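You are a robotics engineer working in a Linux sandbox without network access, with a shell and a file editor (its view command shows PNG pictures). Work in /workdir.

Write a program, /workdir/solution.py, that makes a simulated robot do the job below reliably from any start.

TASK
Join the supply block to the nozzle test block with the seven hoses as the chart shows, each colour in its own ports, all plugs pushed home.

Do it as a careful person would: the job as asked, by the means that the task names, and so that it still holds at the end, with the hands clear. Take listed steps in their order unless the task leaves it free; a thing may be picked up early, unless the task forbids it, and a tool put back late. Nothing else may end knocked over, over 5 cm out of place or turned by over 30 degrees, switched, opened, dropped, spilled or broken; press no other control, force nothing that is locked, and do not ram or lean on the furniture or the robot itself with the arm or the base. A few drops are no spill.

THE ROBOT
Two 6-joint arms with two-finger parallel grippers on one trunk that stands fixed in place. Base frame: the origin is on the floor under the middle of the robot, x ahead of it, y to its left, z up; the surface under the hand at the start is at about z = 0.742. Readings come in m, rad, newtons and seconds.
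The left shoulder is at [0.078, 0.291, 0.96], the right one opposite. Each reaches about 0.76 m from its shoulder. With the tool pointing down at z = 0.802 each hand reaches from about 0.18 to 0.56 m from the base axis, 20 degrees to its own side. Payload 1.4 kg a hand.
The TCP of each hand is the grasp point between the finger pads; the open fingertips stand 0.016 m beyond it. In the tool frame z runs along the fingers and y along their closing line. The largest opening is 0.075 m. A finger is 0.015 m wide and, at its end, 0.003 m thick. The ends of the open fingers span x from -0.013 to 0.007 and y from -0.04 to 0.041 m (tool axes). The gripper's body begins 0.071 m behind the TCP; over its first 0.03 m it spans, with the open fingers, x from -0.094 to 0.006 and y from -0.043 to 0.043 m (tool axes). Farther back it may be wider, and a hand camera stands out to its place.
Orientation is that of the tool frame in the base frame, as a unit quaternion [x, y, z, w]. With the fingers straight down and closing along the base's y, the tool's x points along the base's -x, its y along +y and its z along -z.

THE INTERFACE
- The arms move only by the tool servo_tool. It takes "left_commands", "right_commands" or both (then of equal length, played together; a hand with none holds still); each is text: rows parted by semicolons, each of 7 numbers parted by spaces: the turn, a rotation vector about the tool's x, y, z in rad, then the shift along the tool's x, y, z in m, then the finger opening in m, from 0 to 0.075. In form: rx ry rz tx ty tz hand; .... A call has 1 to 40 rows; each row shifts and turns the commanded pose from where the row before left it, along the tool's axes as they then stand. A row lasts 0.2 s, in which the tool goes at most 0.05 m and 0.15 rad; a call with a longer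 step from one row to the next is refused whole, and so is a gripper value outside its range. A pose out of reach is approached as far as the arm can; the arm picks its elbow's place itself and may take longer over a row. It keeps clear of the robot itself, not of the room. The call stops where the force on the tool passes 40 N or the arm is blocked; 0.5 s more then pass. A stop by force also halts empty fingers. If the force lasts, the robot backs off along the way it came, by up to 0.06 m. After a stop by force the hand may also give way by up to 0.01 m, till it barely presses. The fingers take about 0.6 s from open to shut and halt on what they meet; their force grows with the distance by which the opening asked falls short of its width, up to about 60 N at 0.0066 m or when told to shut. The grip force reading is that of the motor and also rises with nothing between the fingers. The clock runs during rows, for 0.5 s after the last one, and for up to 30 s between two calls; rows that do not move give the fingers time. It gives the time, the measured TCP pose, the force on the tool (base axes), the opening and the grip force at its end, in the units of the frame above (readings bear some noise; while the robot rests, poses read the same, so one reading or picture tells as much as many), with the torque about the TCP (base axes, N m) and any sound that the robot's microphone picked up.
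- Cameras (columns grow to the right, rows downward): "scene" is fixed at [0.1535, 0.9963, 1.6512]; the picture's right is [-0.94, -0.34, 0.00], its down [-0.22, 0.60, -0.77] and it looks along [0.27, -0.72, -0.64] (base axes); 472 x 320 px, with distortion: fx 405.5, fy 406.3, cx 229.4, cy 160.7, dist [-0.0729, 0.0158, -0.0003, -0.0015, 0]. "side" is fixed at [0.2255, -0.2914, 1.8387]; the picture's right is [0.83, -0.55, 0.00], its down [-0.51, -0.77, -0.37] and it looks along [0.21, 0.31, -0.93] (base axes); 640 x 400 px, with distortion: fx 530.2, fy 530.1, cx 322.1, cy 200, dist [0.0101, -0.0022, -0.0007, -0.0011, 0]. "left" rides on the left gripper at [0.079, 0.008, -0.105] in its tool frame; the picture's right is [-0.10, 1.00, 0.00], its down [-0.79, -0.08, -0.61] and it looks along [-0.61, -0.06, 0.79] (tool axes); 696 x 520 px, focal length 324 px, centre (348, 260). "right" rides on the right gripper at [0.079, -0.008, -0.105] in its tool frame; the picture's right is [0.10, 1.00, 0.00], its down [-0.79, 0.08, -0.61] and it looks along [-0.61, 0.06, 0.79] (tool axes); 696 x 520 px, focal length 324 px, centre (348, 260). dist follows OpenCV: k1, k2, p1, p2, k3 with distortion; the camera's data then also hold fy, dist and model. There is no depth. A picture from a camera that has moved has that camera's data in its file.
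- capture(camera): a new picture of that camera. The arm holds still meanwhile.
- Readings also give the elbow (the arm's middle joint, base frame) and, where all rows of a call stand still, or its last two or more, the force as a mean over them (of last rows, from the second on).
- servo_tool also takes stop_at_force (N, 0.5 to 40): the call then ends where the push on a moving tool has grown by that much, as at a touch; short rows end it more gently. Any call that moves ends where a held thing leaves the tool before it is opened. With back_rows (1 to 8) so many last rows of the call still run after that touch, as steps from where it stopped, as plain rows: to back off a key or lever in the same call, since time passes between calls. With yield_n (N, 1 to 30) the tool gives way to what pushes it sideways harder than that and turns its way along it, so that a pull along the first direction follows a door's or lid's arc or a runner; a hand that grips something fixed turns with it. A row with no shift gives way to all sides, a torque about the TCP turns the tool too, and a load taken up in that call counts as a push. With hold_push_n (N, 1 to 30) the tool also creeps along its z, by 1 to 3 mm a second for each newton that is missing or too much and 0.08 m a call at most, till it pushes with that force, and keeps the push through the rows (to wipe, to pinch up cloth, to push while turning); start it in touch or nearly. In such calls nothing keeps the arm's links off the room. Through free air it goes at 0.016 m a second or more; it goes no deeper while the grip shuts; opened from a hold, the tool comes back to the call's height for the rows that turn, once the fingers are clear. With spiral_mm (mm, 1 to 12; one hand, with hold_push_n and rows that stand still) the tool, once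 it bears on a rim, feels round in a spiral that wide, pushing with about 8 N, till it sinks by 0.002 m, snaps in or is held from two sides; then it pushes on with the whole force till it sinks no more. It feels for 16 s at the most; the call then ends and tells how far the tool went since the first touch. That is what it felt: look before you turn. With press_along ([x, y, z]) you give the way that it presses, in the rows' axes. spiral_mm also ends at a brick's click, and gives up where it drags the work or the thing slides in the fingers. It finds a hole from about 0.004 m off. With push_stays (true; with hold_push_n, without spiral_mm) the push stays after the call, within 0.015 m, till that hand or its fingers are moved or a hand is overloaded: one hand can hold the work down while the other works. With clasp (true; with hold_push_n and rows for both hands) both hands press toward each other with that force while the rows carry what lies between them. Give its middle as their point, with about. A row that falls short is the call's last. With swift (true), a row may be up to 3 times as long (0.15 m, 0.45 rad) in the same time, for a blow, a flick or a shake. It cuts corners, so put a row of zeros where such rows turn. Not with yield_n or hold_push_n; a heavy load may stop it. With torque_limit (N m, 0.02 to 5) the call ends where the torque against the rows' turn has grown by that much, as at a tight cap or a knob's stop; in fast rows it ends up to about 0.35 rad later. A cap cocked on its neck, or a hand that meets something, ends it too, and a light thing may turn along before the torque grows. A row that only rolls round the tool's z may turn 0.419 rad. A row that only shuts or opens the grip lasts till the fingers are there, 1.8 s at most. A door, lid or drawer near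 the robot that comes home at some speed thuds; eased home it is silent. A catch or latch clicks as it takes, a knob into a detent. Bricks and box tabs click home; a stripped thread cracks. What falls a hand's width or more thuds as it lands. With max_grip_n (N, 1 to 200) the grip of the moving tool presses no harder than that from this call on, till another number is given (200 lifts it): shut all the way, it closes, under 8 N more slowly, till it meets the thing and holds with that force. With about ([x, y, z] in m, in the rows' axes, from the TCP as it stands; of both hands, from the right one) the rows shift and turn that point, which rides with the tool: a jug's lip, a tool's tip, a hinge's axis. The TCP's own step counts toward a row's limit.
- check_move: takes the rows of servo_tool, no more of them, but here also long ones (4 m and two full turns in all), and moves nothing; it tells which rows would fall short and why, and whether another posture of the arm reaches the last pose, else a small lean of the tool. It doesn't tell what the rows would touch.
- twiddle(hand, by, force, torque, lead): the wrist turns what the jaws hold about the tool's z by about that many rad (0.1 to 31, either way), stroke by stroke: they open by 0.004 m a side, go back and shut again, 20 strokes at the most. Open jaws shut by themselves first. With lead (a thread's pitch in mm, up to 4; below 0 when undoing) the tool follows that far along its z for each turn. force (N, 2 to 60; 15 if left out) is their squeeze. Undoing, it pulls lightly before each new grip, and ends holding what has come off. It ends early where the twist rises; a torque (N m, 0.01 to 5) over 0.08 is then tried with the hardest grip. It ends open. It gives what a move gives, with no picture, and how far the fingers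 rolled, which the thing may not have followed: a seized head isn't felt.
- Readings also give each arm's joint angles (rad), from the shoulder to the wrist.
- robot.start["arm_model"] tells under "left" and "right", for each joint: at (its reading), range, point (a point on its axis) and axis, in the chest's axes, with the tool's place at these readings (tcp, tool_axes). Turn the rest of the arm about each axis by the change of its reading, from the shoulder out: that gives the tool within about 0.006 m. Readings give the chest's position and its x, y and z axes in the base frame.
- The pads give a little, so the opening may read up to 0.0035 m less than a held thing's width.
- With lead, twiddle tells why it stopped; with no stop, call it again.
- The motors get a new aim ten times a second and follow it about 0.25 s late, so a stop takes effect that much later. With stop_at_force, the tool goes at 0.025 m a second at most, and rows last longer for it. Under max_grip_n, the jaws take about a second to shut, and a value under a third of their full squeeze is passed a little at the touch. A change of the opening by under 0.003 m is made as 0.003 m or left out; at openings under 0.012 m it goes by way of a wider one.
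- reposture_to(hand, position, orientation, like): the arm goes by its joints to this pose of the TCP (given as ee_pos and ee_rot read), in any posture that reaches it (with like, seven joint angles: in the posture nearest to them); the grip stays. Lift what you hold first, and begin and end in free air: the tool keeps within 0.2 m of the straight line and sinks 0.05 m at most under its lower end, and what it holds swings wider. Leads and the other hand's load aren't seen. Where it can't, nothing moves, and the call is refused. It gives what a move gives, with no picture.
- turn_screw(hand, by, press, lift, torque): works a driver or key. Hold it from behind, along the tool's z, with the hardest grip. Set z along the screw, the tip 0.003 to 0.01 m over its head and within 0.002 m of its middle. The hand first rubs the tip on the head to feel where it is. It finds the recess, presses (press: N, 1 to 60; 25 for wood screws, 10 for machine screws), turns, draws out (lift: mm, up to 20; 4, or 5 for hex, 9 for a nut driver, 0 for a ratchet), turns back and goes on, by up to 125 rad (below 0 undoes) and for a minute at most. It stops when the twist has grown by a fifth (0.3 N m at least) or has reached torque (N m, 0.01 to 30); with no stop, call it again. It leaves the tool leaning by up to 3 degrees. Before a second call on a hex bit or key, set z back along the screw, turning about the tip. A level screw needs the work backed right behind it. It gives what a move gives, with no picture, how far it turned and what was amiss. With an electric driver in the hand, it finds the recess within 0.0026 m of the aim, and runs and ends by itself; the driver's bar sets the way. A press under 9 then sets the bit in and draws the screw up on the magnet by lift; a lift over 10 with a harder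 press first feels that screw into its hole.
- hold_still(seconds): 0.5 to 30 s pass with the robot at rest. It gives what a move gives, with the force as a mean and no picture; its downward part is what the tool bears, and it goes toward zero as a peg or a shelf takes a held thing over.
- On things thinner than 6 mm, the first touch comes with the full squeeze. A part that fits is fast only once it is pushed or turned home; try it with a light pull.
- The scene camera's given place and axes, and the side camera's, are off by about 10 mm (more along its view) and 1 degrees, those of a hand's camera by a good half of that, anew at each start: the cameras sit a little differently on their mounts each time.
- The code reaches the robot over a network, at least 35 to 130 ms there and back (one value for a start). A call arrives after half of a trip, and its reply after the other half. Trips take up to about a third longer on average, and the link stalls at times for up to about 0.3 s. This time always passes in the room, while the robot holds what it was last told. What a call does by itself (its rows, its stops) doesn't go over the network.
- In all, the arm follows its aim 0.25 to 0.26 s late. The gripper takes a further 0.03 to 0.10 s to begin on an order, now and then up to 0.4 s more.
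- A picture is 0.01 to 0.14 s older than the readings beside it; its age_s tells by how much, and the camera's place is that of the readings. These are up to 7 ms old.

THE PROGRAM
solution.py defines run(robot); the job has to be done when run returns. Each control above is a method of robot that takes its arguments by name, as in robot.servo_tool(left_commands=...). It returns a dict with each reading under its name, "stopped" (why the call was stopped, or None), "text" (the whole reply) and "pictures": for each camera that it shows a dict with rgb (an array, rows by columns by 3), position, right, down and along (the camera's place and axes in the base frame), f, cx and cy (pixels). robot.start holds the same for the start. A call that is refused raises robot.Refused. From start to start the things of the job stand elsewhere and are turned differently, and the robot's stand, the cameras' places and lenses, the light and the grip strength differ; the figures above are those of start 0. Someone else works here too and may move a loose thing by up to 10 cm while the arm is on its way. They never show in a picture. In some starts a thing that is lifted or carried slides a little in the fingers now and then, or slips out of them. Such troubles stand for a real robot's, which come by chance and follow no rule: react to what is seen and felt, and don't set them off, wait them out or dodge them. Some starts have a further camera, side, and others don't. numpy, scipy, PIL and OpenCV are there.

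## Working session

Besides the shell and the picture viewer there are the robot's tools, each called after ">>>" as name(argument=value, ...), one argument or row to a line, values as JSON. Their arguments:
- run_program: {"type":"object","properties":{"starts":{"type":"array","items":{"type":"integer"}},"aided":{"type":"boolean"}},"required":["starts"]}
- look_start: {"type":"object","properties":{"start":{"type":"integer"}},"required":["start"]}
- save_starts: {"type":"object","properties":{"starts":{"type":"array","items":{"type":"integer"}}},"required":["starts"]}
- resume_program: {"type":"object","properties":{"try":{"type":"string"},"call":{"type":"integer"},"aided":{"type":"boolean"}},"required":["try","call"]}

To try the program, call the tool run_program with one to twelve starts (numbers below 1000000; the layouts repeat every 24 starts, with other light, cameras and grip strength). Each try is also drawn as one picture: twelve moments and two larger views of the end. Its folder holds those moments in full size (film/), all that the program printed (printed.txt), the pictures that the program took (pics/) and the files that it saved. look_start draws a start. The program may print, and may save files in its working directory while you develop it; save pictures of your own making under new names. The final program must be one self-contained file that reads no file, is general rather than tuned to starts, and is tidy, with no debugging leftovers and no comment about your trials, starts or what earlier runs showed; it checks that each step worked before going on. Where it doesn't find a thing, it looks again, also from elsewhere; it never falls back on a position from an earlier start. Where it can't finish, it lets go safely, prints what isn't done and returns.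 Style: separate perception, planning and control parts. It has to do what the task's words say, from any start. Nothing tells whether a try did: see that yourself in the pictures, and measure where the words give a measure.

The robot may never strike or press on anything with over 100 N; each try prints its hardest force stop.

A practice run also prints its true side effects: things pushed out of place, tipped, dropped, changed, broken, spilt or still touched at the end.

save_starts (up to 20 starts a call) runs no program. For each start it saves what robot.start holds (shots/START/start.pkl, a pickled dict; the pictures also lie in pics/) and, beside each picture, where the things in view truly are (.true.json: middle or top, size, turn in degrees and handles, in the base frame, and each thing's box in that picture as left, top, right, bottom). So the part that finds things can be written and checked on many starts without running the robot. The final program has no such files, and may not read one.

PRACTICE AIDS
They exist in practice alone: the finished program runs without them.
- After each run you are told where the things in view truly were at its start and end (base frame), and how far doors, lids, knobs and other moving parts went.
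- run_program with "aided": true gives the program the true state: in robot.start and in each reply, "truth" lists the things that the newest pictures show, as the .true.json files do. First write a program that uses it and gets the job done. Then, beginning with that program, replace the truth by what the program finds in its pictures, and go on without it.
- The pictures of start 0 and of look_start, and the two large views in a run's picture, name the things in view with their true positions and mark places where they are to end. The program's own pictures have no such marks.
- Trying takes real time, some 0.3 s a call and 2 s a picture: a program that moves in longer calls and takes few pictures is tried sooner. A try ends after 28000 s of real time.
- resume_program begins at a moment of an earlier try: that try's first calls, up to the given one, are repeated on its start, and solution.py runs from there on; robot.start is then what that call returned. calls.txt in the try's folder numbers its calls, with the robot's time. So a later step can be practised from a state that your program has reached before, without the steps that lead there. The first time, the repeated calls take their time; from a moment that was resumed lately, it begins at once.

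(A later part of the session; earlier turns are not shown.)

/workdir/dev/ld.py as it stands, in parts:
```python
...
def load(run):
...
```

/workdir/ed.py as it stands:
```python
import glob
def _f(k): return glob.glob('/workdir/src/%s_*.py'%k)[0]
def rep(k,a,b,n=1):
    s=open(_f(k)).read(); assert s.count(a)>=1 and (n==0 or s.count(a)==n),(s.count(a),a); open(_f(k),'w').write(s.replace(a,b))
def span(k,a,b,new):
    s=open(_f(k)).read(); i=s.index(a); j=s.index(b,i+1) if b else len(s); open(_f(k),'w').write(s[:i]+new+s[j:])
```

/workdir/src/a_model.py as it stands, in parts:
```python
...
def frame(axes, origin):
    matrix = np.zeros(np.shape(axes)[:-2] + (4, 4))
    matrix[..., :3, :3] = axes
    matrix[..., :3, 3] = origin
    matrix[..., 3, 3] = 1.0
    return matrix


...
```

>>> run_program(
  starts=[40,41,42,43,44,45],
  aided=true,
)

```text
start 40: the program ran to its end; ended at 126 s after 86 calls; force stops 0; side effects: hs yellow b is still touched; hs yellow hose is still touched; picture: runs/029_start40/film.png
truly, at the start (base frame, m): white hose middle [0.506, 0.181, 0.744]; white hose plug middle [0.358, 0.18, 0.747], turned 90.0 degrees; white hose plug middle [0.655, 0.182, 0.747], turned 90.0 degrees; yellow hose middle [0.453, 0.148, 0.744]; yellow hose plug middle [0.305, 0.146, 0.747], turned 91.0 degrees; yellow hose plug middle [0.601, 0.149, 0.747], turned 91.0 degrees; orange hose middle [0.532, 0.111, 0.744]; orange hose plug middle [0.386, 0.086, 0.747], turned 100.0 degrees; orange hose plug middle [0.678, 0.137, 0.747], turned 100.0 degrees; black hose middle [0.503, 0.045, 0.744]; black hose plug middle [0.355, 0.048, 0.747], turned 89.0 degrees; black hose plug middle [0.651, 0.042, 0.747], turned 89.0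 degrees; blue hose middle [0.466, -0.264, 0.744]; blue hose plug middle [0.317, -0.257, 0.747], turned 87.0 degrees; blue hose plug middle [0.614, -0.271, 0.747], turned 87.0 degrees; red hose middle [0.444, -0.315, 0.744]
truly, at the end (base frame, m): white hose middle [0.506, 0.181, 0.744]; white hose plug middle [0.358, 0.18, 0.747], turned 90.0 degrees; white hose plug middle [0.655, 0.182, 0.747], turned 90.0 degrees; yellow hose middle [0.545, -0.107, 0.869]; yellow hose plug middle [0.532, -0.043, 0.787], turned 3.0 degrees; yellow hose plug middle [0.525, -0.152, 0.801], turned -97.0 degrees; orange hose middle [0.532, 0.111, 0.744]; orange hose plug middle [0.386, 0.086, 0.747], turned 100.0 degrees; orange hose plug middle [0.678, 0.137, 0.747], turned 100.0 degrees; black hose middle [0.503, 0.045, 0.744]; black hose plug middle [0.355, 0.048, 0.747], turned 89.0 degrees; black hose plug middle [0.651, 0.042, 0.747], turned 89.0 degrees; blue hose middle [0.466, -0.264, 0.744]; blue hose plug middle [0.317, -0.257, 0.747], turned 87.0 degrees; blue hose plug middle [0.614, -0.271, 0.747], turned 87.0 degrees; red hose middle [0.444, -0.315, 0.744]

start 41: the program ran to its end; ended at 122 s after 86 calls; force stops 0; side effects: hs yellow b is still touched; hs yellow hose is still touched; picture: runs/029_start41/film.png
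truly, at the start (base frame, m): white hose middle [0.412, 0.185, 0.744]; white hose plug middle [0.264, 0.185, 0.747], turned 90.0 degrees; white hose plug middle [0.56, 0.185, 0.747], turned 90.0 degrees; yellow hose middle [0.471, 0.147, 0.744]; yellow hose plug middle [0.323, 0.148, 0.747], turned 90.0 degrees; yellow hose plug middle [0.62, 0.145, 0.747], turned 90.0 degrees; orange hose middle [0.425, 0.091, 0.744]; orange hose plug middle [0.277, 0.089, 0.747], turned 91.0 degrees; orange hose plug middle [0.573, 0.093, 0.747], turned 91.0 degrees; black hose middle [0.393, 0.036, 0.744]; black hose plug middle [0.244, 0.023, 0.747], turned 92.0 degrees; black hose plug middle [0.54, 0.034, 0.747], turned 92.0 degrees; blue hose middle [0.43, -0.279, 0.744]; blue hose plug middle [0.282, -0.278, 0.747], turned 90.0 degrees; blue hose plug middle [0.578, -0.279, 0.747], turned 90.0 degrees; red hose middle [0.415, -0.311, 0.744]
truly, at the end (base frame, m): white hose middle [0.412, 0.181, 0.744]; white hose plug middle [0.265, 0.184, 0.747], turned 86.0 degrees; white hose plug middle [0.56, 0.185, 0.747], turned 92.0 degrees; yellow hose middle [0.511, -0.092, 0.872]; yellow hose plug middle [0.483, -0.043, 0.787], turned 1.0 degrees; yellow hose plug middle [0.498, -0.13, 0.804], turned -97.0 degrees; orange hose middle [0.425, 0.091, 0.744]; orange hose plug middle [0.277, 0.089, 0.747], turned 91.0 degrees; orange hose plug middle [0.573, 0.093, 0.747], turned 91.0 degrees; black hose middle [0.393, 0.036, 0.744]; black hose plug middle [0.244, 0.023, 0.747], turned 92.0 degrees; black hose plug middle [0.54, 0.034, 0.747], turned 92.0 degrees; blue hose middle [0.43, -0.279, 0.744]; blue hose plug middle [0.282, -0.278, 0.747], turned 90.0 degrees;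 blue hose plug middle [0.578, -0.279, 0.747], turned 90.0 degrees; red hose middle [0.415, -0.311, 0.744]

start 42: the program ran to its end; ended at 124 s after 86 calls; force stops 0; side effects: hs yellow b is still touched; hs yellow hose is still touched; picture: runs/029_start42/film.png
truly, at the start (base frame, m): white hose middle [0.444, 0.224, 0.744]; white hose plug middle [0.296, 0.222, 0.747], turned 91.0 degrees; white hose plug middle [0.592, 0.225, 0.747], turned 91.0 degrees; yellow hose middle [0.476, 0.18, 0.744]; yellow hose plug middle [0.328, 0.182, 0.747], turned 89.0 degrees; yellow hose plug middle [0.624, 0.178, 0.747], turned 89.0 degrees; orange hose middle [0.49, 0.136, 0.744]; orange hose plug middle [0.342, 0.136, 0.747], turned 90.0 degrees; orange hose plug middle [0.639, 0.136, 0.747], turned 90.0 degrees; black hose middle [0.458, 0.091, 0.744]; black hose plug middle [0.31, 0.1, 0.747], turned 87.0 degrees; black hose plug middle [0.606, 0.083, 0.747], turned 87.0 degrees; blue hose middle [0.555, -0.225, 0.744]; blue hose plug middle [0.409, -0.199, 0.747], turned 80.0 degrees; blue hose plug middle [0.701, -0.252, 0.747], turned 80.0 degrees; red hose middle [0.436, -0.255, 0.744]
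truly, at the end (base frame, m): white hose middle [0.444, 0.224, 0.744]; white hose plug middle [0.296, 0.222, 0.747], turned 91.0 degrees; white hose plug middle [0.592, 0.225, 0.747], turned 91.0 degrees; yellow hose middle [0.549, -0.055, 0.871]; yellow hose plug middle [0.532, 0.007, 0.787], turned 1.0 degrees; yellow hose plug middle [0.531, -0.098, 0.804], turned -94.0 degrees; orange hose middle [0.49, 0.136, 0.744]; orange hose plug middle [0.342, 0.136, 0.747], turned 90.0 degrees; orange hose plug middle [0.639, 0.136, 0.747], turned 90.0 degrees; black hose middle [0.458, 0.091, 0.744]; black hose plug middle [0.31, 0.1, 0.747], turned 87.0 degrees; black hose plug middle [0.606, 0.083, 0.747], turned 87.0 degrees; blue hose middle [0.555, -0.225, 0.744]; blue hose plug middle [0.409, -0.199, 0.747], turned 80.0 degrees; blue hose plug middle [0.701, -0.252, 0.747], turned 80.0 degrees; red hose middle [0.436, -0.255, 0.744]

start 43: the program ran to its end; ended at 122 s after 86 calls; force stops 0; side effects: hs yellow b is still touched; hs yellow hose is still touched; picture: runs/029_start43/film.png
truly, at the start (base frame, m): white hose middle [0.47, 0.267, 0.744]; white hose plug middle [0.321, 0.267, 0.747], turned 90.0 degrees; white hose plug middle [0.618, 0.266, 0.747], turned 90.0 degrees; yellow hose middle [0.408, 0.23, 0.744]; yellow hose plug middle [0.259, 0.229, 0.747], turned 90.0 degrees; yellow hose plug middle [0.556, 0.23, 0.747], turned 90.0 degrees; orange hose middle [0.495, 0.185, 0.744]; orange hose plug middle [0.347, 0.181, 0.747], turned 91.0 degrees; orange hose plug middle [0.643, 0.188, 0.747], turned 91.0 degrees; black hose middle [0.409, 0.135, 0.744]; black hose plug middle [0.26, 0.128, 0.747],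 turned 90.0 degrees; black hose plug middle [0.557, 0.128, 0.747], turned 90.0 degrees; blue hose middle [0.461, -0.156, 0.744]; blue hose plug middle [0.314, -0.175, 0.747], turned 97.0 degrees; blue hose plug middle [0.608, -0.136, 0.747], turned 98.0 degrees; red hose middle [0.437, -0.209, 0.744]
truly, at the end (base frame, m): white hose middle [0.47, 0.267, 0.744]; white hose plug middle [0.321, 0.267, 0.747], turned 90.0 degrees; white hose plug middle [0.618, 0.266, 0.747], turned 90.0 degrees; yellow hose middle [0.497, -0.006, 0.87]; yellow hose plug middle [0.482, 0.057, 0.787], turned 7.0 degrees; yellow hose plug middle [0.479, -0.048, 0.801], turned -98.0 degrees; orange hose middle [0.495, 0.185, 0.744]; orange hose plug middle [0.347, 0.181, 0.747], turned 91.0 degrees; orange hose plug middle [0.643, 0.188, 0.747], turned 91.0 degrees; black hose middle [0.409, 0.135, 0.744]; black hose plug middle [0.557, 0.128, 0.747], turned 90.0 degrees; blue hose middle [0.461, -0.156, 0.744]; blue hose plug middle [0.314, -0.175, 0.747], turned 97.0 degrees; blue hose plug middle [0.608, -0.136, 0.747], turned 98.0 degrees; red hose middle [0.437, -0.209, 0.744]; red hose plug middle [0.289, -0.212, 0.747], turned 91.0 degrees

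start 44: the program ran to its end; ended at 120 s after 84 calls; force stops 0; side effects: hs yellow b is still touched; hs yellow hose is still touched; picture: runs/029_start44/film.png
truly, at the start (base frame, m): white hose middle [0.46, 0.227, 0.744]; white hose plug middle [0.312, 0.223, 0.747], turned 91.0 degrees; white hose plug middle [0.608, 0.231, 0.747], turned 91.0 degrees; yellow hose middle [0.455, 0.186, 0.744]; yellow hose plug middle [0.307, 0.191, 0.747], turned 88.0 degrees; yellow hose plug middle [0.603, 0.181, 0.747], turned 88.0 degrees; orange hose middle [0.499, 0.142, 0.744]; orange hose plug middle [0.351, 0.146, 0.747], turned 88.0 degrees; orange hose plug middle [0.647, 0.137, 0.747], turned 88.0 degrees; black hose middle [0.532, 0.107, 0.744]; black hose plug middle [0.384, 0.113, 0.747], turned 87.0 degrees; black hose plug middle [0.68, 0.1, 0.747], turned 87.0 degrees; blue hose middle [0.543, -0.216, 0.744]; blue hose plug middle [0.395, -0.217, 0.747], turned 91.0 degrees; blue hose plug middle [0.691, -0.214, 0.747], turned 91.0 degrees; red hose middle [0.54, -0.299, 0.744]
truly, at the end (base frame, m): white hose middle [0.459, 0.223, 0.744]; white hose plug middle [0.311, 0.22, 0.747], turned 89.0 degrees; white hose plug middle [0.607, 0.231, 0.747], turned 93.0 degrees; yellow hose middle [0.544, -0.054, 0.869]; yellow hose plug middle [0.532, 0.007, 0.787], turned 6.0 degrees; yellow hose plug middle [0.525, -0.098, 0.8], turned -91.0 degrees; orange hose middle [0.499, 0.142, 0.744]; orange hose plug middle [0.351, 0.146, 0.747], turned 88.0 degrees; orange hose plug middle [0.647, 0.137, 0.747], turned 88.0 degrees; black hose middle [0.532, 0.107, 0.744]; black hose plug middle [0.384, 0.113, 0.747], turned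 87.0 degrees; black hose plug middle [0.68, 0.1, 0.747], turned 87.0 degrees; blue hose middle [0.543, -0.216, 0.744]; blue hose plug middle [0.395, -0.217, 0.747], turned 91.0 degrees; blue hose plug middle [0.691, -0.214, 0.747], turned 91.0 degrees; red hose middle [0.54, -0.299, 0.744]

start 45: the program ran to its end; ended at 122 s after 86 calls; force stops 0; side effects: hs yellow b is still touched; hs yellow hose is still touched; picture: runs/029_start45/film.png
truly, at the start (base frame, m): white hose middle [0.462, 0.335, 0.744]; white hose plug middle [0.314, 0.335, 0.747], turned 90.0 degrees; white hose plug middle [0.61, 0.335, 0.747], turned 90.0 degrees; yellow hose middle [0.467, 0.288, 0.744]; yellow hose plug middle [0.319, 0.289, 0.747], turned 89.0 degrees; yellow hose plug middle [0.616, 0.286, 0.747], turned 89.0 degrees; orange hose middle [0.476, 0.248, 0.744]; orange hose plug middle [0.328, 0.256, 0.747], turned 87.0 degrees; orange hose plug middle [0.624, 0.239, 0.747], turned 87.0 degrees; black hose middle [0.454, 0.196, 0.744]; black hose plug middle [0.306, 0.179, 0.747], turned 100.0 degrees; black hose plug middle [0.602, 0.205, 0.747], turned 93.0 degrees; blue hose middle [0.467, -0.113, 0.744]; blue hose plug middle [0.319, -0.106, 0.747], turned 87.0 degrees; blue hose plug middle [0.615, -0.12, 0.747], turned 87.0 degrees; red hose middle [0.446, -0.152, 0.744]
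truly, at the end (base frame, m): white hose middle [0.462, 0.335, 0.744]; white hose plug middle [0.61, 0.335, 0.747], turned 90.0 degrees; yellow hose middle [0.557, 0.047, 0.87]; yellow hose plug middle [0.532, 0.107, 0.787], turned 15.0 degrees; yellow hose plug middle [0.544, 0.001, 0.801], turned -89.0 degrees; orange hose middle [0.476, 0.248, 0.744]; orange hose plug middle [0.624, 0.239, 0.747], turned 87.0 degrees; black hose middle [0.454, 0.196, 0.744]; black hose plug middle [0.306, 0.179, 0.747], turned 100.0 degrees; black hose plug middle [0.602, 0.205, 0.747], turned 93.0 degrees; blue hose middle [0.467, -0.113, 0.744]; blue hose plug middle [0.319, -0.106, 0.747], turned 87.0 degrees; blue hose plug middle [0.615, -0.12, 0.747], turned 87.0 degrees; red hose middle [0.446, -0.152, 0.744]; red hose plug middle [0.298, -0.146, 0.747], turned 88.0 degrees; red hose plug middle [0.594, -0.159, 0.747], turned 88.0 degrees
```

```bash
cd /workdir; tail -n 14 runs/029_start40/out.txt | cut -c1-200; grep -h 'port y\|stroke' runs/029*/out.txt | cut -c1-170
```

```text
[83 t121] port yellow 0.43 marks [1, 5] tip [-0.8 -0.5 -3.6] lean [-0.4  1.1] grip 58.5 [ 1.9 -0.2 12.2] T[532 -43 794] tilt 1 d[-3.  -1.2 -2.6]
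[84 t124]    !! stopped in row 9 (left hand): the arm was blocked; the commanded pose is now the measured one {'heard': 'snap'}
[84 t124] stroke [-6.6  2.2  0.1] T[532 -43 787] tilt 2 d[-3.  -1.2  4.4]
Traceback (most recent call last):
  File "solution.py", line 1190, in draw_back
    path = inverse(hand, shifted(forward(hand, self.arms.aim[hand]), shares * offset))
                         ~~~~~~~^^^^^^^^^^^^^^^^^^^^^^^^^^^^^^^^^^^^^^^^^^^^^^^^^^^^^
  File "solution.py", line 117, in shifted
    return frame(pose[..., :3, :3], pose[..., :3, 3] + offset)
  File "solution.py", line 111, in frame
    matrix[..., :3, 3] = origin
    ~~~~~~^^^^^^^^^^^^
ValueError: could not broadcast input array from shape (6,3) into shape (3,)
END t126 real 278 cpu 12 calls 86
[79 t117] port yellow 0.46 marks [13, 6] tip [ 3.8  8.  19.9] lean [0.8 1.6] grip 57.5 [ 0.9 -0.6 13.8] T[535 -35 816] tilt 2 d[-1.9 -0.9 -1.1]
[83 t121] port yellow 0.43 marks [1, 5] tip [-0.8 -0.5 -3.6] lean [-0.4  1.1] grip 58.5 [ 1.9 -0.2 12.2] T[532 -43 794] tilt 1 d[-3.  -1.2 -2.6]
[84 t124] stroke [-6.6  2.2  0.1] T[532 -43 787] tilt 2 d[-3.  -1.2  4.4]
[79 t112] port yellow 0.52 marks [11, 6] tip [ 3.5  8.2 17.1] lean [0.5 0.2] grip 55.9 [-1.9 -0.6 16. ] T[486 -34 814] tilt 1 d[-0.6 -1.  -1.9]
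[83 t117] port yellow 0.53 marks [10, 5] tip [-0.3 -0.5 -2.1] lean [-0.1 -0.6] grip 55.3 [-2.1 -0.3 15.5] T[482 -43 794] tilt 1 d[-0.2 -0.3 -1.1]
[84 t120] stroke [ 0.3 -0.5  0.9] T[482 -43 787] tilt 0 d[-0.2 -0.3  5.9]
[79 t114] port yellow 0.50 marks [13, 6] tip [ 2.   8.5 16.9] lean [0.1 3.8] grip 59.5 [ 1.1  0.  12.9] T[534  14 814] tilt 3 d[-19.5  -5.9  -2.2]
[83 t119] port yellow 0.48 marks [3, 6] tip [-0.   0.4 -2.8] lean [0.2 0.8] grip 60.1 [ 2.  -0.1 12.5] T[532   7 795] tilt 1 d[-19.6  -5.9  -2.8]
[84 t122] stroke [ 5.7 -3.8  0. ] T[532   7 787] tilt 1 d[-19.6  -5.9   5.2]
[79 t112] port yellow 0.51 marks [13, 6] tip [ 0.3  6.9 17. ] lean [-0.2  4.3] grip 60.1 [ 2.8 -0.7 13.6] T[483  63 814] tilt 4 d[ 3.2 -4.4 -2.1]
[83 t116] port yellow 0.45 marks [1, 6] tip [ 1.6  1.6 -2.5] lean [0.7 1.4] grip 61.4 [ 5.  -0.5 11.6] T[482  57 795] tilt 0 d[ 5.2 -2.5 -2.5]
[84 t120] stroke [-0.5 -2.7  0.1] T[482  57 787] tilt 1 d[ 5.2 -2.5  5.5]
[77 t110] port yellow 0.52 marks [12, 6] tip [-0.5  6.6 18.4] lean [-0.4  1. ] grip 56.7 [-0.  -0.7 13.5] T[532  14 815] tilt 1 d[ 0.1  2.4 -1.6]
[81 t115] port yellow 0.51 marks [6, 5] tip [ 0.2  0.2 -3. ] lean [-0.9  0.2] grip 57.0 [ 0.4 -0.1 13.6] T[532   7 794] tilt 1 d[ 1.   3.4 -2. ]
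[82 t118] stroke [-3.8  2.3  2.9] T[532   7 787] tilt 1 d[1.  3.4 5. ]
[79 t111] port yellow 0.52 marks [12, 6] tip [ 4.   6.7 22.5] lean [ 1.5 -0.3] grip 55.8 [ 2.3 -0.7 14.1] T[535 114 819] tilt 2 d[ 0.7  6.4 -1.6]
[83 t116] port yellow 0.47 marks [9, 6] tip [ 1.1 -1.9 -1.4] lean [0.7 0.3] grip 56.3 [ 2.7 -0.9 13.9] T[533 106 796] tilt 2 d[ 0.1  5.6 -2.4]
[84 t120] stroke [ 0.1 -0.9  2.9] T[532 107 787] tilt 1 d[1.1 4.6 6.6]
```

```bash
cd /workdir; python3 - <<'E'
from ed import *
rep('a','''    matrix = np.zeros(np.shape(axes)[:-2] + (4, 4))
    matrix[..., :3, :3] = axes''','''    matrix = np.zeros(np.broadcast_shapes(np.shape(axes)[:-2], np.shape(origin)[:-1]) + (4, 4))
    matrix[..., :3, :3] = axes''')
E
ls shots | head -30 | tr '\n' ' '; cd dev; python3 -c "
import pickle;d=pickle.load(open('cal025.pkl','rb'));print(type(d),list(d)[:3])
d=pickle.load(open('poses.pkl','rb'));print(type(d),list(d.items())[:2] if isinstance(d,dict) else d[:2])"; sed -n 1,14p k2.py | cut -c1-250
```

```text
0 1 10 11 12 13 14 15 16 17 18 19 2 20 21 22 23 3 4 5 6 7 8 9 <class 'dict'> [24, 25, 26]
<class 'dict'> [(15, [[array([-0.239, -0.499,  2.557,  0.553,  0.932, -0.696]), array([[ 0.68723277,  0.11983542,  0.71648489,  0.18933936],
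       [ 0.7263413 , -0.12938588, -0.67504638,  0.37626946],
       [ 0.01180856,  0.98432655, -0.17595963,  0.93437289],
       [ 0.        ,  0.        ,  0.        ,  1.        ]]), array([[0, 0],
       [0, 1],
       [0, 2],
       [0, 3],
       [0, 4],
       [0, 5],
       [1, 0],
       [1, 1],
       [1, 2]]), array([[190.74326473, 200.77272983],
       [216.54076555, 207.06527346],
       [239.59004778, 212.40221816],
       [260.64383116, 217.41548291],
       [279.50496134, 221.89282135],
       [297.01999813, 226.0585403 ],
       [233.81665908, 172.1191592 ],
       [262.79159917, 181.61451301],
       [288.06029058, 189.78864595]]), np.float64(0.09101463028750538)], [array([ 0.529,  0.138,  2.114,  0.424,  1.161, -0.525]), array([[ 0.9620211 ,  0.10909314,  0.25022808,  0.31596548],
       [ 0.27289328, -0.36191012, -0.89137552,  0.21917802],
       [-0.00668288,  0.92580762, -0.37793595,  0.93155845],
       [ 0.        ,  0.        ,  0.        ,  1.        ]]), array([[0, 0],
       [0, 1],
       [0, 2],
       [0, 3],
       [0, 5],
       [0, 6],
       [1, 0],
       [1, 1],
       [1, 2],
       [1, 3],
       [1, 4],
       [1, 5],
       [1, 6]]), array([[302.49052757, 222.03543746],
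       [337.67843273, 226.80169059],
       [370.9200334 , 231.20783786],
       [402.55088535, 235.38330451],
       [461.61956269, 243.13489684],
       [488.92419194, 246.60463402],
       [328.36216423, 133.71867716],
       [380.02764442, 144.15625234],
       [427.8048031 , 153.81853268],
       [472.15209095, 162.82790089],
       [513.56609482, 171.03613673],
       [552.03149868, 178.92038233],
       [588.07076094, 186.08103975]]), np.float64(0.060263348801252274)], [array([ 0.051,  0.36 ,  1.791,  0.771,  0.92 , -1.648]), array([[ 0.92872706, -0.34066498, -0.14633327,  0.48396358],
       [-0.24432197, -0.26545207, -0.93265319,  0.34549265],
       [ 0.27887781,  0.90193269, -0.32976446,  0.93934721],
       [ 0.        ,  0.        ,  0.        ,  1.        ]]), array([[0, 0],
       [0, 1],
       [0, 2],
       [0, 3],
       [0, 4],
       [0, 6],
       [1, 1],
       [1, 2],
       [1, 3],
       [1, 4]]), array([[298.52876374, 264.6543324 ],
       [321.57781637, 255.81018598],
       [345.4567121 , 246.87999777],
       [369.85081963, 237.47572938],
       [394.66877741, 228.14018865],
       [447.05307085, 208.46667618],
       [282.2792415 , 223.63702056],
       [313.75285104, 210.82910636],
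       [346.12685174, 197.75950152],
       [379.8113291 , 184.07813118]]), np.float64(0.07280877423013993)], [array([ 0.271,  0.258,  1.508,  1.422,  1.173, -1.525]), array([[ 0.92702379, -0.13767678, -0.34881513,  0.4221926 ],
       [-0.3684888 , -0.50704712, -0.77917855,  0.30252879],
       [-0.06959091,  0.85085153, -0.5207771 ,  1.0556913 ],
       [ 0.        ,  0.        ,  0.        ,  1.        ]]), array([[0, 1],
       [0, 2],
       [0, 3],
       [0, 4],
       [0, 5],
       [0, 6],
       [1, 0],
       [1, 1],
       [1, 2],
       [1, 3],
       [1, 4],
       [1, 5],
       [1, 6]]), array([[435.97670969, 225.91071747],
       [463.3405987 , 221.1799341 ],
       [492.45533517, 216.06430099],
       [523.27407658, 210.48768294],
       [556.38743249, 204.74964303],
       [591.63427231, 198.44928965],
       [384.54387712, 167.20458367],
       [416.59331632, 159.02740867],
       [451.02660092, 150.20111068],
       [488.14325812, 140.75614363],
       [528.63987356, 130.2868464 ],
       [572.352981  , 119.20162931],
       [619.99917625, 106.94071089]]), np.float64(0.06159673118789419)], [array([ 0.935,  0.635,  1.258,  1.309,  1.737, -0.845]), array([[ 9.25213839e-01, -3.48665252e-01, -1.49706024e-01,
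         3.71497487e-01],
       [-3.79446044e-01, -8.50396540e-01, -3.64481034e-01,
         8.13589101e-02],
       [-2.27613688e-04,  3.94028255e-01, -9.19098298e-01,
         1.05665848e+00],
       [ 0.00000000e+00,  0.00000000e+00,  0.00000000e+00,
         1.00000000e+00]]), array([[0, 0],
       [0, 2],
       [0, 3],
       [0, 4],
       [0, 5],
       [0, 6],
       [1, 0],
       [1, 1],
       [1, 2],
       [1, 3],
       [1, 4],
       [1, 5],
       [1, 6]]), array([[384.80518888, 283.76143253],
       [456.8791877 , 256.8151572 ],
       [494.50414845, 243.08118918],
       [533.67557335, 228.53340223],
       [574.59990764, 213.36741474],
       [616.86694659, 197.73347166],
       [333.05670972, 162.37259427],
       [373.12731664, 144.6083931 ],
       [414.95029474, 126.03233594],
       [458.5774045 , 106.66011021],
       [504.09989843,  86.54393417],
       [551.91334444,  65.33562598],
       [601.76201519,  43.15416755]]), np.float64(0.09142459079439304)], [array([ 0.077, -0.094,  2.059,  0.81 ,  1.023, -0.412]), array([[ 0.69463074,  0.40650457,  0.59349993,  0.25421884],
       [ 0.68352516, -0.11579728, -0.72068325,  0.31561225],
       [-0.22423536,  0.90628087, -0.35829245,  1.00099787],
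       [ 0.        ,  0.        ,  0.        ,  1.        ]]), array([[0, 0],
       [0, 1],
       [0, 2],
       [0, 3],
       [0, 4],
       [0, 5],
       [0, 6],
       [1, 0],
       [1, 1],
       [1, 2],
       [1, 3],
       [1, 4],
       [1, 5]]), array([[233.77401538, 164.40893683],
       [258.35320202, 179.79401894],
       [280.41543236, 193.6802679 ],
       [300.58646628, 206.56456232],
       [318.87674011, 218.41691387],
       [335.85435772, 229.16795449],
       [351.32668886, 239.11973469],
       [285.84480894, 122.73106629],
       [313.44329011, 144.66167507],
       [337.82831024, 164.31917685],
       [359.67956272, 181.71114159],
       [379.20647439, 197.26518247],
       [396.84673701, 211.37674618]]), np.float64(0.08673430053842945)], [array([0.829, 0.578, 1.304, 0.962, 2.094, 0.305]), array([[ 0.44535871,  0.25479655,  0.8583323 ,  0.29202326],
       [ 0.74727315, -0.63383849, -0.19957858,  0.06607092],
       [ 0.49319211,  0.73029274, -0.47268811,  1.00703287],
       [ 0.        ,  0.        ,  0.        ,  1.        ]]), array([[0, 1],
       [0, 2],
       [0, 3],
       [0, 4],
       [0, 6],
       [1, 2],
       [1, 3],
       [1, 4],
       [1, 5],
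       [1, 6]]), array([[ 89.4209742 , 168.33173257],
       [143.06044422, 191.4007898 ],
       [184.78397463, 209.27609533],
       [218.10915338, 223.63155383],
       [268.37454984, 245.12513377],
       [253.59326771,  67.61225614],
       [286.1194636 , 102.47704718],
       [311.59526104, 129.72395009],
       [332.00692231, 151.75655992],
       [348.70899367, 169.57147837]]), np.float64(0.04849031223228415)], [array([ 0.707,  0.082,  1.475,  1.426,  1.333, -0.283]), array([[ 0.91505211,  0.35029954,  0.19992465,  0.23572707],
       [ 0.38234923, -0.59557009, -0.70647387,  0.20949676],
       [-0.12840833,  0.72290144, -0.67891443,  1.13802224],
       [ 0.        ,  0.        ,  0.        ,  1.        ]]), array([[0, 0],
       [0, 1],
       [0, 3],
       [0, 4],
       [0, 5],
       [0, 6],
       [1, 0],
       [1, 1],
       [1, 2],
       [1, 3],
       [1, 4],
       [1, 5],
       [1, 6]]), array([[378.6430887 , 219.58887079],
       [400.97286927, 228.60294929],
       [443.71421039, 245.99144386],
       [464.06398119, 254.30152753],
       [484.06193954, 262.43083981],
       [503.3759248 , 270.31743765],
       [425.47201243, 146.33372334],
       [452.01874312, 158.74170622],
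       [477.63548249, 170.77542332],
       [502.41923094, 182.37697765],
       [526.25761083, 193.58440891],
       [549.46121654, 204.40551856],
       [571.61315203, 214.77995969]]), np.float64(0.04234103202007423)], [array([ 0.782, -0.202,  2.246,  0.565,  1.395, -0.244]), array([[ 0.93190166,  0.0940114 ,  0.3503158 ,  0.21760378],
       [ 0.35561542, -0.42692057, -0.83143039,  0.2113356 ],
       [ 0.07139308,  0.89938906, -0.43127989,  0.98446837],
       [ 0.        ,  0.        ,  0.        ,  1.        ]]), array([[0, 0],
       [0, 1],
       [0, 2],
       [0, 3],
       [0, 4],
       [0, 5],
       [0, 6],
       [1, 0],
       [1, 1],
       [1, 2],
       [1, 3],
       [1, 4],
       [1, 5]]), array([[355.19615898, 209.70967862],
       [383.68541577, 213.9329343 ],
       [410.36700085, 217.99655681],
       [435.39135987, 221.79106046],
       [458.98302802, 225.38534176],
       [481.20244028, 228.73549506],
       [502.20423023, 231.97675164],
       [410.39500558, 125.0808261 ],
       [446.99282227, 134.7568991 ],
       [480.46190253, 143.74766102],
       [511.30583474, 151.88149469],
       [539.9422847 , 159.2171642 ],
       [566.05115383, 166.23675868]]), np.float64(0.05455116036221171)], [array([ 0.955,  0.012,  2.059,  0.833,  1.951, -1.012]), array([[ 0.79776738, -0.59889963,  0.06990313,  0.30952536],
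       [-0.52131456, -0.74334106, -0.41913624,  0.17921766],
       [ 0.30298241,  0.2979317 , -0.90522835,  1.07727666],
       [ 0.        ,  0.        ,  0.        ,  1.        ]]), array([[0, 0],
       [0, 3],
       [0, 4],
       [0, 5],
       [0, 6],
       [1, 0],
       [1, 1],
       [1, 2],
       [1, 3],
       [1, 4],
       [1, 5],
       [1, 6]]), array([[406.61865887, 318.87870087],
       [477.16354534, 262.79441179],
       [499.98833448, 244.55611956],
       [522.84011765, 226.46726993],
       [545.10897446, 208.71795705],
       [350.78773215, 238.08733547],
       [378.70702347, 216.73454452],
       [406.22290272, 195.74185306],
       [433.4284808 , 174.99317729],
       [460.22840296, 154.48804605],
       [486.67396879, 134.27345771],
       [512.76618788, 114.30860409]]), np.float64(0.039326964060119554)], [array([-0.031,  0.124,  1.545,  1.208,  1.297, -0.052]), array([[ 0.22144292,  0.63394933,  0.74099344,  0.26765267],
       [ 0.95908595, -0.0041308 , -0.28308494,  0.31443424],
       [-0.17640061,  0.77336355, -0.60892663,  1.10177822],
       [ 0.        ,  0.        ,  0.        ,  1.        ]]), array([[0, 0],
       [0, 1],
       [0, 2],
       [0, 3],
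       [0, 4],
       [0, 5],
       [0, 6],
       [1, 0],
       [1, 1],
       [1, 2],
       [1, 3],
       [1, 4],
       [1, 5],
       [1, 6]]), array([[ 91.28688514,  84.07991648],
       [115.45399424, 114.64261916],
       [136.64183629, 141.58881155],
       [155.12395775, 164.85232186],
       [171.67799047, 185.77593705],
       [186.21547332, 204.4051564 ],
       [199.65591908, 221.35734758],
       [179.01850052,  63.36473891],
       [199.32790753,  98.50912806],
       [216.57219359, 129.00027916],
       [231.59423774, 155.38282773],
       [244.97732377, 178.59956187],
       [256.66472182, 199.10809207],
       [267.1491985 , 217.42993763]]), np.float64(0.07965711027331758)], [array([ 1.148, -0.047,  1.951,  0.532,  1.913,  0.506]), array([[ 0.60228348,  0.09424619,  0.79269936,  0.14794115],
       [ 0.79172588, -0.19752949, -0.57805902,  0.06626184],
       [ 0.10210164,  0.97575599, -0.1935859 ,  1.00932454],
       [ 0.        ,  0.        ,  0.        ,  1.        ]]), array([[0, 0],
       [0, 1],
       [0, 2],
       [0, 3],
       [0, 4],
       [0, 5],
       [0, 6],
       [1, 3],
       [1, 4],
       [1, 5],
       [1, 6]]), array([[337.57209262,  49.65682384],
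       [361.39211443,  72.2538878 ],
       [381.3430576 ,  91.02179417],
       [398.03507154, 106.83351496],
       [412.5709452 , 120.27879322],
       [425.04978605, 132.16371953],
       [436.03630945, 142.76823953],
       [517.63519368,  41.87632255],
       [524.95723483,  64.27001998],
       [530.97283601,  83.08248872],
       [536.07258088,  99.0061127 ]]), np.float64(0.07008412686470845)], [array([ 0.302,  0.152,  1.621,  1.145,  1.059, -0.501]), array([[ 0.84354272,  0.42505211,  0.32827791,  0.30641968],
       [ 0.47486989, -0.30478306, -0.82559425,  0.26967384],
       [-0.25086703,  0.85231332, -0.45894198,  1.05665239],
       [ 0.        ,  0.        ,  0.        ,  1.        ]]), array([[0, 0],
       [0, 1],
       [0, 2],
       [0, 3],
       [0, 4],
       [1, 0],
       [1, 1],
       [1, 2],
       [1, 3],
       [1, 4],
       [1, 5],
       [1, 6]]), array([[306.6402688 , 168.39943832],
       [330.61073616, 182.12747215],
       [353.40852547, 194.95703163],
       [374.86062749, 207.48883337],
       [395.35714254, 219.30682084],
       [351.99248259,  99.792905  ],
       [381.73121467, 120.18357821],
       [409.58579877, 139.25562111],
       [435.63728067, 157.03638763],
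       [460.0312347 , 173.74956253],
       [482.99422452, 189.44151771],
       [504.57691801, 204.14151902]]), np.float64(0.049257846671684376)], [array([ 0.251,  0.279,  1.751,  1.18 ,  0.901, -1.292]), array([[ 0.96811782,  0.13987433, -0.20780535,  0.3785723 ],
       [-0.15286327, -0.3273119 , -0.9324697 ,  0.29005132],
       [-0.19844574,  0.93450633, -0.29549484,  0.96758089],
       [ 0.        ,  0.        ,  0.        ,  1.        ]]), array([[0, 0],
       [0, 1],
       [0, 2],
       [0, 3],
       [0, 4],
       [0, 5],
       [0, 6],
       [1, 0],
       [1, 1],
       [1, 2],
       [1, 3],
       [1, 4],
       [1, 5]]), array([[400.55549693, 204.77620208],
       [430.6099239 , 207.84170996],
       [461.95854232, 210.86933668],
       [494.63006473, 214.28952184],
       [528.73476383, 217.61839375],
       [564.32120743, 221.1065114 ],
       [601.51456663, 224.71727297],
       [398.70307148, 135.54954955],
       [441.34904909, 137.74387422],
       [486.63028005, 140.00584214],
       [534.76015744, 142.47403365],
       [585.82513556, 145.07170448],
       [640.21172176, 147.94068241]]), np.float64(0.053559680373808226)], [array([ 0.6  ,  0.271,  1.6  ,  0.86 ,  1.461, -0.913]), array([[ 0.96161534, -0.25583705,  0.09921359,  0.40354781],
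       [-0.0853984 , -0.62263337, -0.77783983,  0.1993525 ],
       [ 0.26077394,  0.73951003, -0.62058188,  1.05066294],
       [ 0.        ,  0.        ,  0.        ,  1.        ]]), array([[0, 1],
       [0, 2],
       [0, 3],
       [0, 4],
       [0, 5],
       [0, 6],
       [1, 0],
       [1, 1],
       [1, 2],
       [1, 3],
       [1, 4],
       [1, 5],
       [1, 6]]), array([[290.45902702, 231.00425504],
       [320.50454906, 223.18457483],
       [349.84844922, 215.50103268],
       [378.93114217, 207.85095608],
       [407.53646562, 200.31990066],
       [435.5237554 , 192.99379873],
       [215.28196073, 141.87334202],
       [256.78329597, 132.2845979 ],
       [297.38179356, 122.86402176],
       [337.04142993, 113.69336775],
       [375.78342304, 104.64746115],
       [413.81881145,  95.85767439],
       [451.00596849,  87.23675065]]), np.float64(0.04384632819113593)], [array([ 0.944, -0.169,  1.927,  0.969,  1.81 , -0.642]), array([[ 0.89842789, -0.36538393,  0.2435609 ,  0.25677959],
       [-0.11200488, -0.72698764, -0.67745396,  0.21150285],
       [ 0.42459656,  0.58136352, -0.69407075,  1.10855849],
< truncated lines 388-470 >
...548.85015503,  96.52797508]]), np.float64(0.0463376633361323)], [array([-0.035,  0.264,  1.773,  0.485,  1.122, -0.855]), array([[ 0.81755323, -0.06464232,  0.57221332,  0.42748015],
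       [ 0.51046487, -0.37854586, -0.77209368,  0.38723683],
       [ 0.26651891,  0.92332248, -0.27648375,  0.97869619],
       [ 0.        ,  0.        ,  0.        ,  1.        ]]), array([[0, 0],
       [0, 1],
       [0, 2],
       [0, 3],
       [0, 4],
       [0, 5],
       [0, 6],
       [1, 1],
       [1, 2],
       [1, 3],
       [1, 4],
       [1, 5],
       [1, 6]]), array([[ 34.96018524, 250.0573073 ],
       [ 76.63761404, 248.45246226],
       [114.01037726, 246.59728676],
       [147.78254728, 245.40802345],
       [178.50016335, 244.38776174],
       [206.72556585, 243.34835333],
       [232.30883509, 242.40609327],
       [ 55.30104801, 191.55161321],
       [105.80020034, 193.42073828],
       [150.2061605 , 195.01525239],
       [189.37916234, 196.4003028 ],
       [224.31424525, 197.78198333],
       [255.57414553, 198.86919603]]), np.float64(0.08810138055735629)], [array([ 0.194,  0.311,  1.431,  1.143,  1.239, -1.878]), array([[ 0.75445005, -0.58259068, -0.30231313,  0.5198936 ],
       [-0.58966604, -0.39932592, -0.70202049,  0.3021403 ],
       [ 0.28826913,  0.70790318, -0.6448054 ,  1.08405337],
       [ 0.        ,  0.        ,  0.        ,  1.        ]]), array([[0, 0],
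       [0, 2],
       [0, 3],
       [0, 5],
       [0, 6],
       [1, 0],
       [1, 1],
       [1, 2],
       [1, 3],
       [1, 4],
       [1, 5],
       [1, 6]]), array([[348.02074754, 277.32511947],
       [383.7315897 , 250.20456676],
       [402.69380209, 235.40279353],
       [443.90368137, 204.23991184],
       [466.10243043, 187.30609384],
       [291.17170496, 243.8799419 ],
       [310.83031216, 226.83745269],
       [331.45935422, 208.92270477],
       [353.2874935 , 189.86652084],
       [376.52469441, 169.58815414],
       [401.05150391, 148.23050973],
       [427.33227354, 125.48905638]]), np.float64(0.06651634223394116)], [array([ 0.911,  0.812,  1.033,  1.246,  1.92 , -1.049]), array([[ 0.83030811, -0.55398575, -0.06073079,  0.43000847],
       [-0.54660134, -0.7882576 , -0.28262508,  0.04095502],
       [ 0.10869876,  0.26786143, -0.95730603,  1.05530507],
       [ 0.        ,  0.        ,  0.        ,  1.        ]]), array([[0, 0],
       [0, 1],
       [0, 2],
       [0, 3],
       [0, 4],
       [0, 5],
       [0, 6],
       [1, 0],
       [1, 1],
       [1, 2],
       [1, 3],
       [1, 4],
       [1, 5],
       [1, 6]]), array([[307.33551171, 318.45487916],
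       [338.84012067, 297.05850938],
       [370.86610328, 275.40373036],
       [403.52134869, 253.35166457],
       [436.64400646, 230.89569806],
       [470.12991023, 208.20938215],
       [504.26550052, 185.13546824],
       [218.80897464, 209.36904067],
       [253.75226781, 184.24539283],
       [289.31397033, 158.61248055],
       [325.44809431, 132.64946032],
       [362.21739508, 106.16160908],
       [399.74318308,  79.22595598],
       [437.85073279,  51.76430035]]), np.float64(0.0372795755877533)], [array([-0.054,  0.03 ,  1.637,  1.283,  1.124, -0.754]), array([[ 0.78697813,  0.39252066,  0.47601781,  0.28113482],
       [ 0.60175331, -0.31796217, -0.73266159,  0.37877453],
       [-0.13622915,  0.86303395, -0.48642988,  1.08641023],
       [ 0.        ,  0.        ,  0.        ,  1.        ]]), array([[0, 0],
       [0, 5],
       [0, 6],
       [1, 0],
       [1, 1],
       [1, 2],
       [1, 3],
       [1, 4],
       [1, 6]]), array([[238.26724002, 196.17237666],
       [331.49457067, 243.22698511],
       [346.93088631, 251.22566296],
       [271.01130194, 151.54922879],
       [295.12768681, 165.97537331],
       [317.5923821 , 179.56974429],
       [338.31954613, 191.92270761],
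       [357.8165735 , 203.5974184 ],
       [392.88411529, 224.62917867]]), np.float64(0.07996297808493774)], [array([-0.024,  0.007,  2.023,  0.853,  1.094, -0.424]), array([[ 0.59025663,  0.50832132,  0.62706183,  0.25710572],
       [ 0.77167622, -0.1273706 , -0.62313124,  0.34174594],
       [-0.23688165,  0.85169605, -0.46744082,  0.99606362],
       [ 0.        ,  0.        ,  0.        ,  1.        ]]), array([[0, 0],
       [0, 1],
       [0, 2],
       [0, 4],
       [0, 5],
       [0, 6],
       [1, 0],
       [1, 1],
       [1, 2],
       [1, 3]]), array([[184.83263449, 190.28218618],
       [208.93543313, 207.10178081],
       [231.02622374, 222.58629405],
       [268.82694113, 249.22114486],
       [285.45293438, 260.88053141],
       [300.65409458, 271.61225113],
       [237.91276891, 158.36088735],
       [264.13392188, 180.92185467],
       [287.30526245, 200.87619306],
       [307.97222583, 218.75068852]]), np.float64(0.0612511069656462)], [array([ 4.640e-01, -2.000e-03,  2.051e+00,  5.030e-01,  1.110e+00,
       -3.470e-01]), array([[ 0.89327059,  0.16973131,  0.41624383,  0.29952598],
       [ 0.44560618, -0.21243347, -0.86965922,  0.22099053],
       [-0.05918428,  0.96232183, -0.26539389,  0.97648476],
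       [ 0.        ,  0.        ,  0.        ,  1.        ]]), array([[0, 0],
       [0, 1],
       [0, 2],
       [0, 3],
       [0, 4],
       [0, 5],
       [0, 6],
       [1, 0],
       [1, 1],
       [1, 2],
       [1, 3],
       [1, 4],
       [1, 5],
       [1, 6]]), array([[275.76987261, 136.10629535],
       [309.72022495, 147.17788208],
       [340.90193368, 157.30077454],
       [369.53559718, 166.52556565],
       [395.95522803, 175.12692113],
       [420.59963235, 183.07636772],
       [443.35862985, 190.52429536],
       [320.25564665,  34.49219623],
       [367.34389552,  57.07937939],
       [408.8417315 ,  77.00373629],
       [445.60246184,  94.73249322],
       [478.42861059, 110.68155655],
       [508.10343964, 124.88113218],
       [534.72929758, 137.62887505]]), np.float64(0.05431547853325085)]]), (39, [[array([ 0.056,  0.354,  1.787,  0.773,  0.93 , -1.641]), array([[ 0.92993405, -0.34094848, -0.13775628,  0.48294678],
       [-0.24204316, -0.28550177, -0.92731001,  0.33739444],
       [ 0.27683527,  0.89568012, -0.34802207,  0.9408563 ],
       [ 0.        ,  0.        ,  0.        ,  1.        ]]), array([[0, 0],
       [0, 2],
       [0, 3],
       [0, 4],
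       [1, 1],
       [1, 2],
       [1, 3],
       [1, 4]]), array([[296.04943607, 268.50738764],
       [343.96445992, 250.44580138],
       [368.54513651, 241.18729126],
       [394.00775388, 231.77967937],
       [279.13120653, 225.67979509],
       [311.24914622, 212.78031823],
       [344.41730365, 199.4309293 ],
       [378.5209696 , 185.56407443]]), np.float64(0.07194416761621314)], [array([ 0.265,  0.272,  1.499,  1.424,  1.169, -1.532]), array([[ 0.92660335, -0.13451331, -0.35115866,  0.42220179],
       [-0.36784445, -0.51813311, -0.77215837,  0.29521351],
       [-0.07808135,  0.84465629, -0.52958385,  1.04987545],
       [ 0.        ,  0.        ,  0.        ,  1.        ]]), array([[0, 2],
       [0, 3],
       [0, 4],
       [0, 5],
       [0, 6],
       [1, 0],
       [1, 1],
       [1, 2],
       [1, 3],
       [1, 4],
       [1, 5],
       [1, 6]]), array([[464.91143605, 225.67740002],
       [494.80086386, 220.61950466],
       [526.6241594 , 215.30550164],
       [560.43720737, 209.55781361],
       [596.61473027, 203.21468355],
       [384.53390113, 169.99583944],
       [417.23225924, 161.81770119],
       [452.65132412, 153.03458514],
       [490.9593839 , 143.4597792 ],
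       [532.31895262, 133.14066613],
       [577.4157519 , 121.86008336],
       [627.11378259, 109.42115134]]), np.float64(0.06565579573853235)], [array([ 0.941,  0.635,  1.264,  1.311,  1.74 , -0.841]), array([[ 0.92621261, -0.34780265, -0.14547685,  0.3681739 ],
       [-0.37698156, -0.85840894, -0.34787785,  0.07688743],
       [-0.00388579,  0.37705094, -0.92618437,  1.04892365],
       [ 0.        ,  0.        ,  0.        ,  1.        ]]), array([[0, 0],
       [0, 3],
       [0, 4],
       [0, 5],
       [0, 6],
       [1, 0],
       [1, 1],
       [1, 2],
       [1, 3],
       [1, 4],
       [1, 5],
       [1, 6]]), array([[388.08003703, 288.47234508],
       [501.8024817 , 246.86330648],
       [542.30873546, 232.02354909],
       [584.33042285, 216.60066512],
       [628.08916026, 200.50685078],
       [335.50141048, 163.10030856],
       [376.82560259, 144.91993952],
       [419.94613953, 125.87719097],
       [464.97192914, 106.11086182],
       [512.08300018,  85.42727926],
       [561.16330726,  63.82746004],
       [612.7723839 ,  41.07427532]]), np.float64(0.08665867390562912)], [array([ 0.08 , -0.096,  2.065,  0.803,  1.028, -0.41 ]), array([[ 0.69513361,  0.41126338,  0.58961996,  0.2957156 ],
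       [ 0.68390917, -0.12562858, -0.7186694 ,  0.30918884],
       [-0.22148928,  0.90281775, -0.36859545,  0.99724667],
       [ 0.        ,  0.        ,  0.        ,  1.        ]]), array([[0, 2],
       [0, 3],
       [0, 4],
       [0, 5],
       [0, 6],
       [1, 1],
       [1, 2],
       [1, 3],
       [1, 4],
       [1, 6]]), array([[256.03833757, 182.25396031],
       [278.53974545, 196.58776474],
       [299.03244649, 209.58945909],
       [318.00283917, 221.56087464],
       [335.46026814, 232.6759592 ],
       [283.64628407, 123.42878097],
       [312.10407563, 145.97434076],
       [337.15747793, 166.04457182],
       [359.48114794, 183.75370707],
       [397.35118851, 214.10137209]]), np.float64(0.07965063530271335)], [array([-0.033,  0.119,  1.555,  1.203,  1.297, -0.054]), array([[ 0.21963558,  0.6408872 ,  0.73554321,  0.30909426],
       [ 0.95982054, -0.0069753 , -0.28052786,  0.31226229],
       [-0.17465608,  0.76760338, -0.61666872,  1.09720893],
       [ 0.        ,  0.        ,  0.        ,  1.        ]]), array([[0, 1],
       [0, 2],
       [0, 3],
       [0, 4],
       [1, 1],
       [1, 2],
       [1, 3],
       [1, 4],
       [1, 5],
       [1, 6]]), array([[ 86.33308649,  84.02468909],
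       [110.8742647 , 115.39103669],
       [132.67252171, 142.62296608],
       [151.62136769, 166.70765668],
       [175.66942313,  62.9685931 ],
       [196.12872921,  98.83762726],
       [213.90440278, 129.8410943 ],
       [229.20578396, 156.69285059],
       [242.65203521, 180.45407301],
       [254.86116157, 201.30513257]]), np.float64(0.08093042445739405)], [array([ 0.248,  0.29 ,  1.742,  1.18 ,  0.901, -1.297]), array([[ 0.96807972,  0.13722492, -0.20974027,  0.38027007],
       [-0.15350605, -0.33689763, -0.92894342,  0.28194688],
       [-0.19813519,  0.93148768, -0.30507891,  0.9647909 ],
       [ 0.        ,  0.        ,  0.        ,  1.        ]]), array([[0, 0],
       [0, 1],
       [0, 2],
       [0, 5],
       [1, 0],
       [1, 1],
       [1, 2],
       [1, 3],
       [1, 4],
       [1, 5]]), array([[398.88266306, 206.75406459],
       [429.43359444, 209.88004812],
       [461.37934336, 213.19150867],
       [566.0495474 , 223.30477601],
       [396.0248838 , 135.36890689],
       [439.8433796 , 137.53506562],
       [486.2419789 , 139.72325456],
       [535.73815039, 142.01857685],
       [588.24951237, 144.61459973],
       [644.81732993, 147.1858862 ]]), np.float64(0.09354991129219759)], [array([ 0.599,  0.269,  1.6  ,  0.857,  1.459, -0.915]), array([[ 0.96111066, -0.25658004,  0.10214199,  0.40496403],
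       [-0.08645149, -0.63080565, -0.77110984,  0.19107875],
       [ 0.26228314,  0.73229155, -0.62845576,  1.04683821],
       [ 0.        ,  0.        ,  0.        ,  1.        ]]), array([[0, 1],
       [0, 2],
       [0, 3],
       [0, 4],
       [0, 5],
       [1, 0],
       [1, 1],
       [1, 3],
       [1, 4]]), array([[288.10458183, 232.21461417],
       [318.80397673, 224.16180348],
       [349.1162307 , 216.28503996],
       [378.63066205, 208.46408334],
       [407.56247953, 200.72984901],
       [209.74566522, 139.8077586 ],
       [252.55471563, 129.91248684],
       [335.18542236, 110.96730386],
       [375.0056051 , 101.81825192]]), np.float64(0.05869030788671601)], [array([ 0.592,  0.188,  1.618,  1.138,  1.438, -1.127]), array([[ 0.94844627, -0.2822703 , -0.14412892,  0.38751429],
       [-0.30265826, -0.6716805 , -0.67619767,  0.21586956],
       [ 0.09406193,  0.68495897, -0.7224843 ,  1.0736368 ],
       [ 0.        ,  0.        ,  0.        ,  1.        ]]), array([[0, 0],
       [0, 3],
       [0, 4],
       [0, 5],
       [0, 6],
       [1, 0],
       [1, 1],
       [1, 2],
       [1, 3],
       [1, 4],
       [1, 5],
       [1, 6]]), array([[364.63011926, 256.97086704],
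       [448.90588848, 231.26354986],
       [478.61987123, 222.00245641],
       [508.8990116 , 212.83160982],
       [540.12503263, 203.17219633],
       [330.5396882 , 174.67933461],
       [364.31693476, 162.86207384],
       [399.24248539, 150.55083936],
       [435.43235534, 137.84934846],
       [472.80448785, 124.58558074],
       [511.68717158, 110.82260703],
       [551.8881049 ,  96.72909576]]), np.float64(0.06714395419583512)], [array([ 0.913,  0.81 ,  1.04 ,  1.244,  1.927, -1.049]), array([[ 0.83125928, -0.55346179, -0.05184644,  0.42925693],
       [-0.54564788, -0.79457734, -0.26629916,  0.0374259 ],
       [ 0.10619041,  0.24965355, -0.96249504,  1.04789876],
       [ 0.        ,  0.        ,  0.        ,  1.        ]]), array([[0, 0],
       [0, 1],
       [0, 2],
       [0, 3],
       [0, 4],
       [0, 5],
       [0, 6],
       [1, 0],
       [1, 1],
       [1, 2],
       [1, 3],
       [1, 4],
       [1, 5],
       [1, 6]]), array([[306.03739426, 325.07812628],
       [338.59896806, 303.04068824],
       [371.62228176, 280.73219833],
       [405.1206291 , 258.10781554],
       [439.49023584, 234.90845883],
       [473.63351324, 211.85533845],
       [508.49375728, 188.39937803],
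       [215.37835449, 212.42863536],
       [251.44995961, 186.78235245],
       [288.04428239, 160.73527196],
       [325.16445716, 134.2673974 ],
       [362.9496354 , 107.36732233],
       [401.25321978,  80.0691845 ],
       [440.23210299,  52.35487878]]), np.float64(0.09733054409748683)]])]
from ld import *
import time,ld
ld.note=print
C=pickle.load(open('cal025.pkl','rb'))
for s in (24,26,35):
    cal=Calibration.__new__(Calibration); cal.__dict__.update(C[s]); cal.grey={h:np.ones(3) for h in HANDS}
    P=Planner(cal); g=Plug(GRIP_POINT,turn(1,np.radians(54))[:,2]); print(s,P.bench[:2,3])
    for x,y,yaw in ((-.15,.25,180),(-.06,.16,176),(-.15,.135,180),(.14,.14,0),(.22,.24,0),(-.15,-.02,180),(-.1,-.145,170)):
        pl=Plug(apply(P.bench,[x,y,.747]),turn(2,np.radians(yaw))[:,0]); o=[]
        for h in HANDS:
            G=P.grasp_lying(h,pl); gg=pl.moved(np.linalg.inv(G.pose)); o.append('%s cost %.2f a %.0f roll %.2f o %.3f hoist %.2f'%(h,G.cost,grip_angle(gg),G.pose[2,1],G.opening,P.reach(h,P.hoist(h,pl))))
        print(x,y,o)
    off=P.presentation('left',g); tk=P.grasp_hanging('right',Plug(dangle(off,g),-UP),off); print(off[:3,3],tk[:3,3],view_pose('right',tk[:3,3],-70,55,.26)[:3,3])
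    for c in CHART:
```

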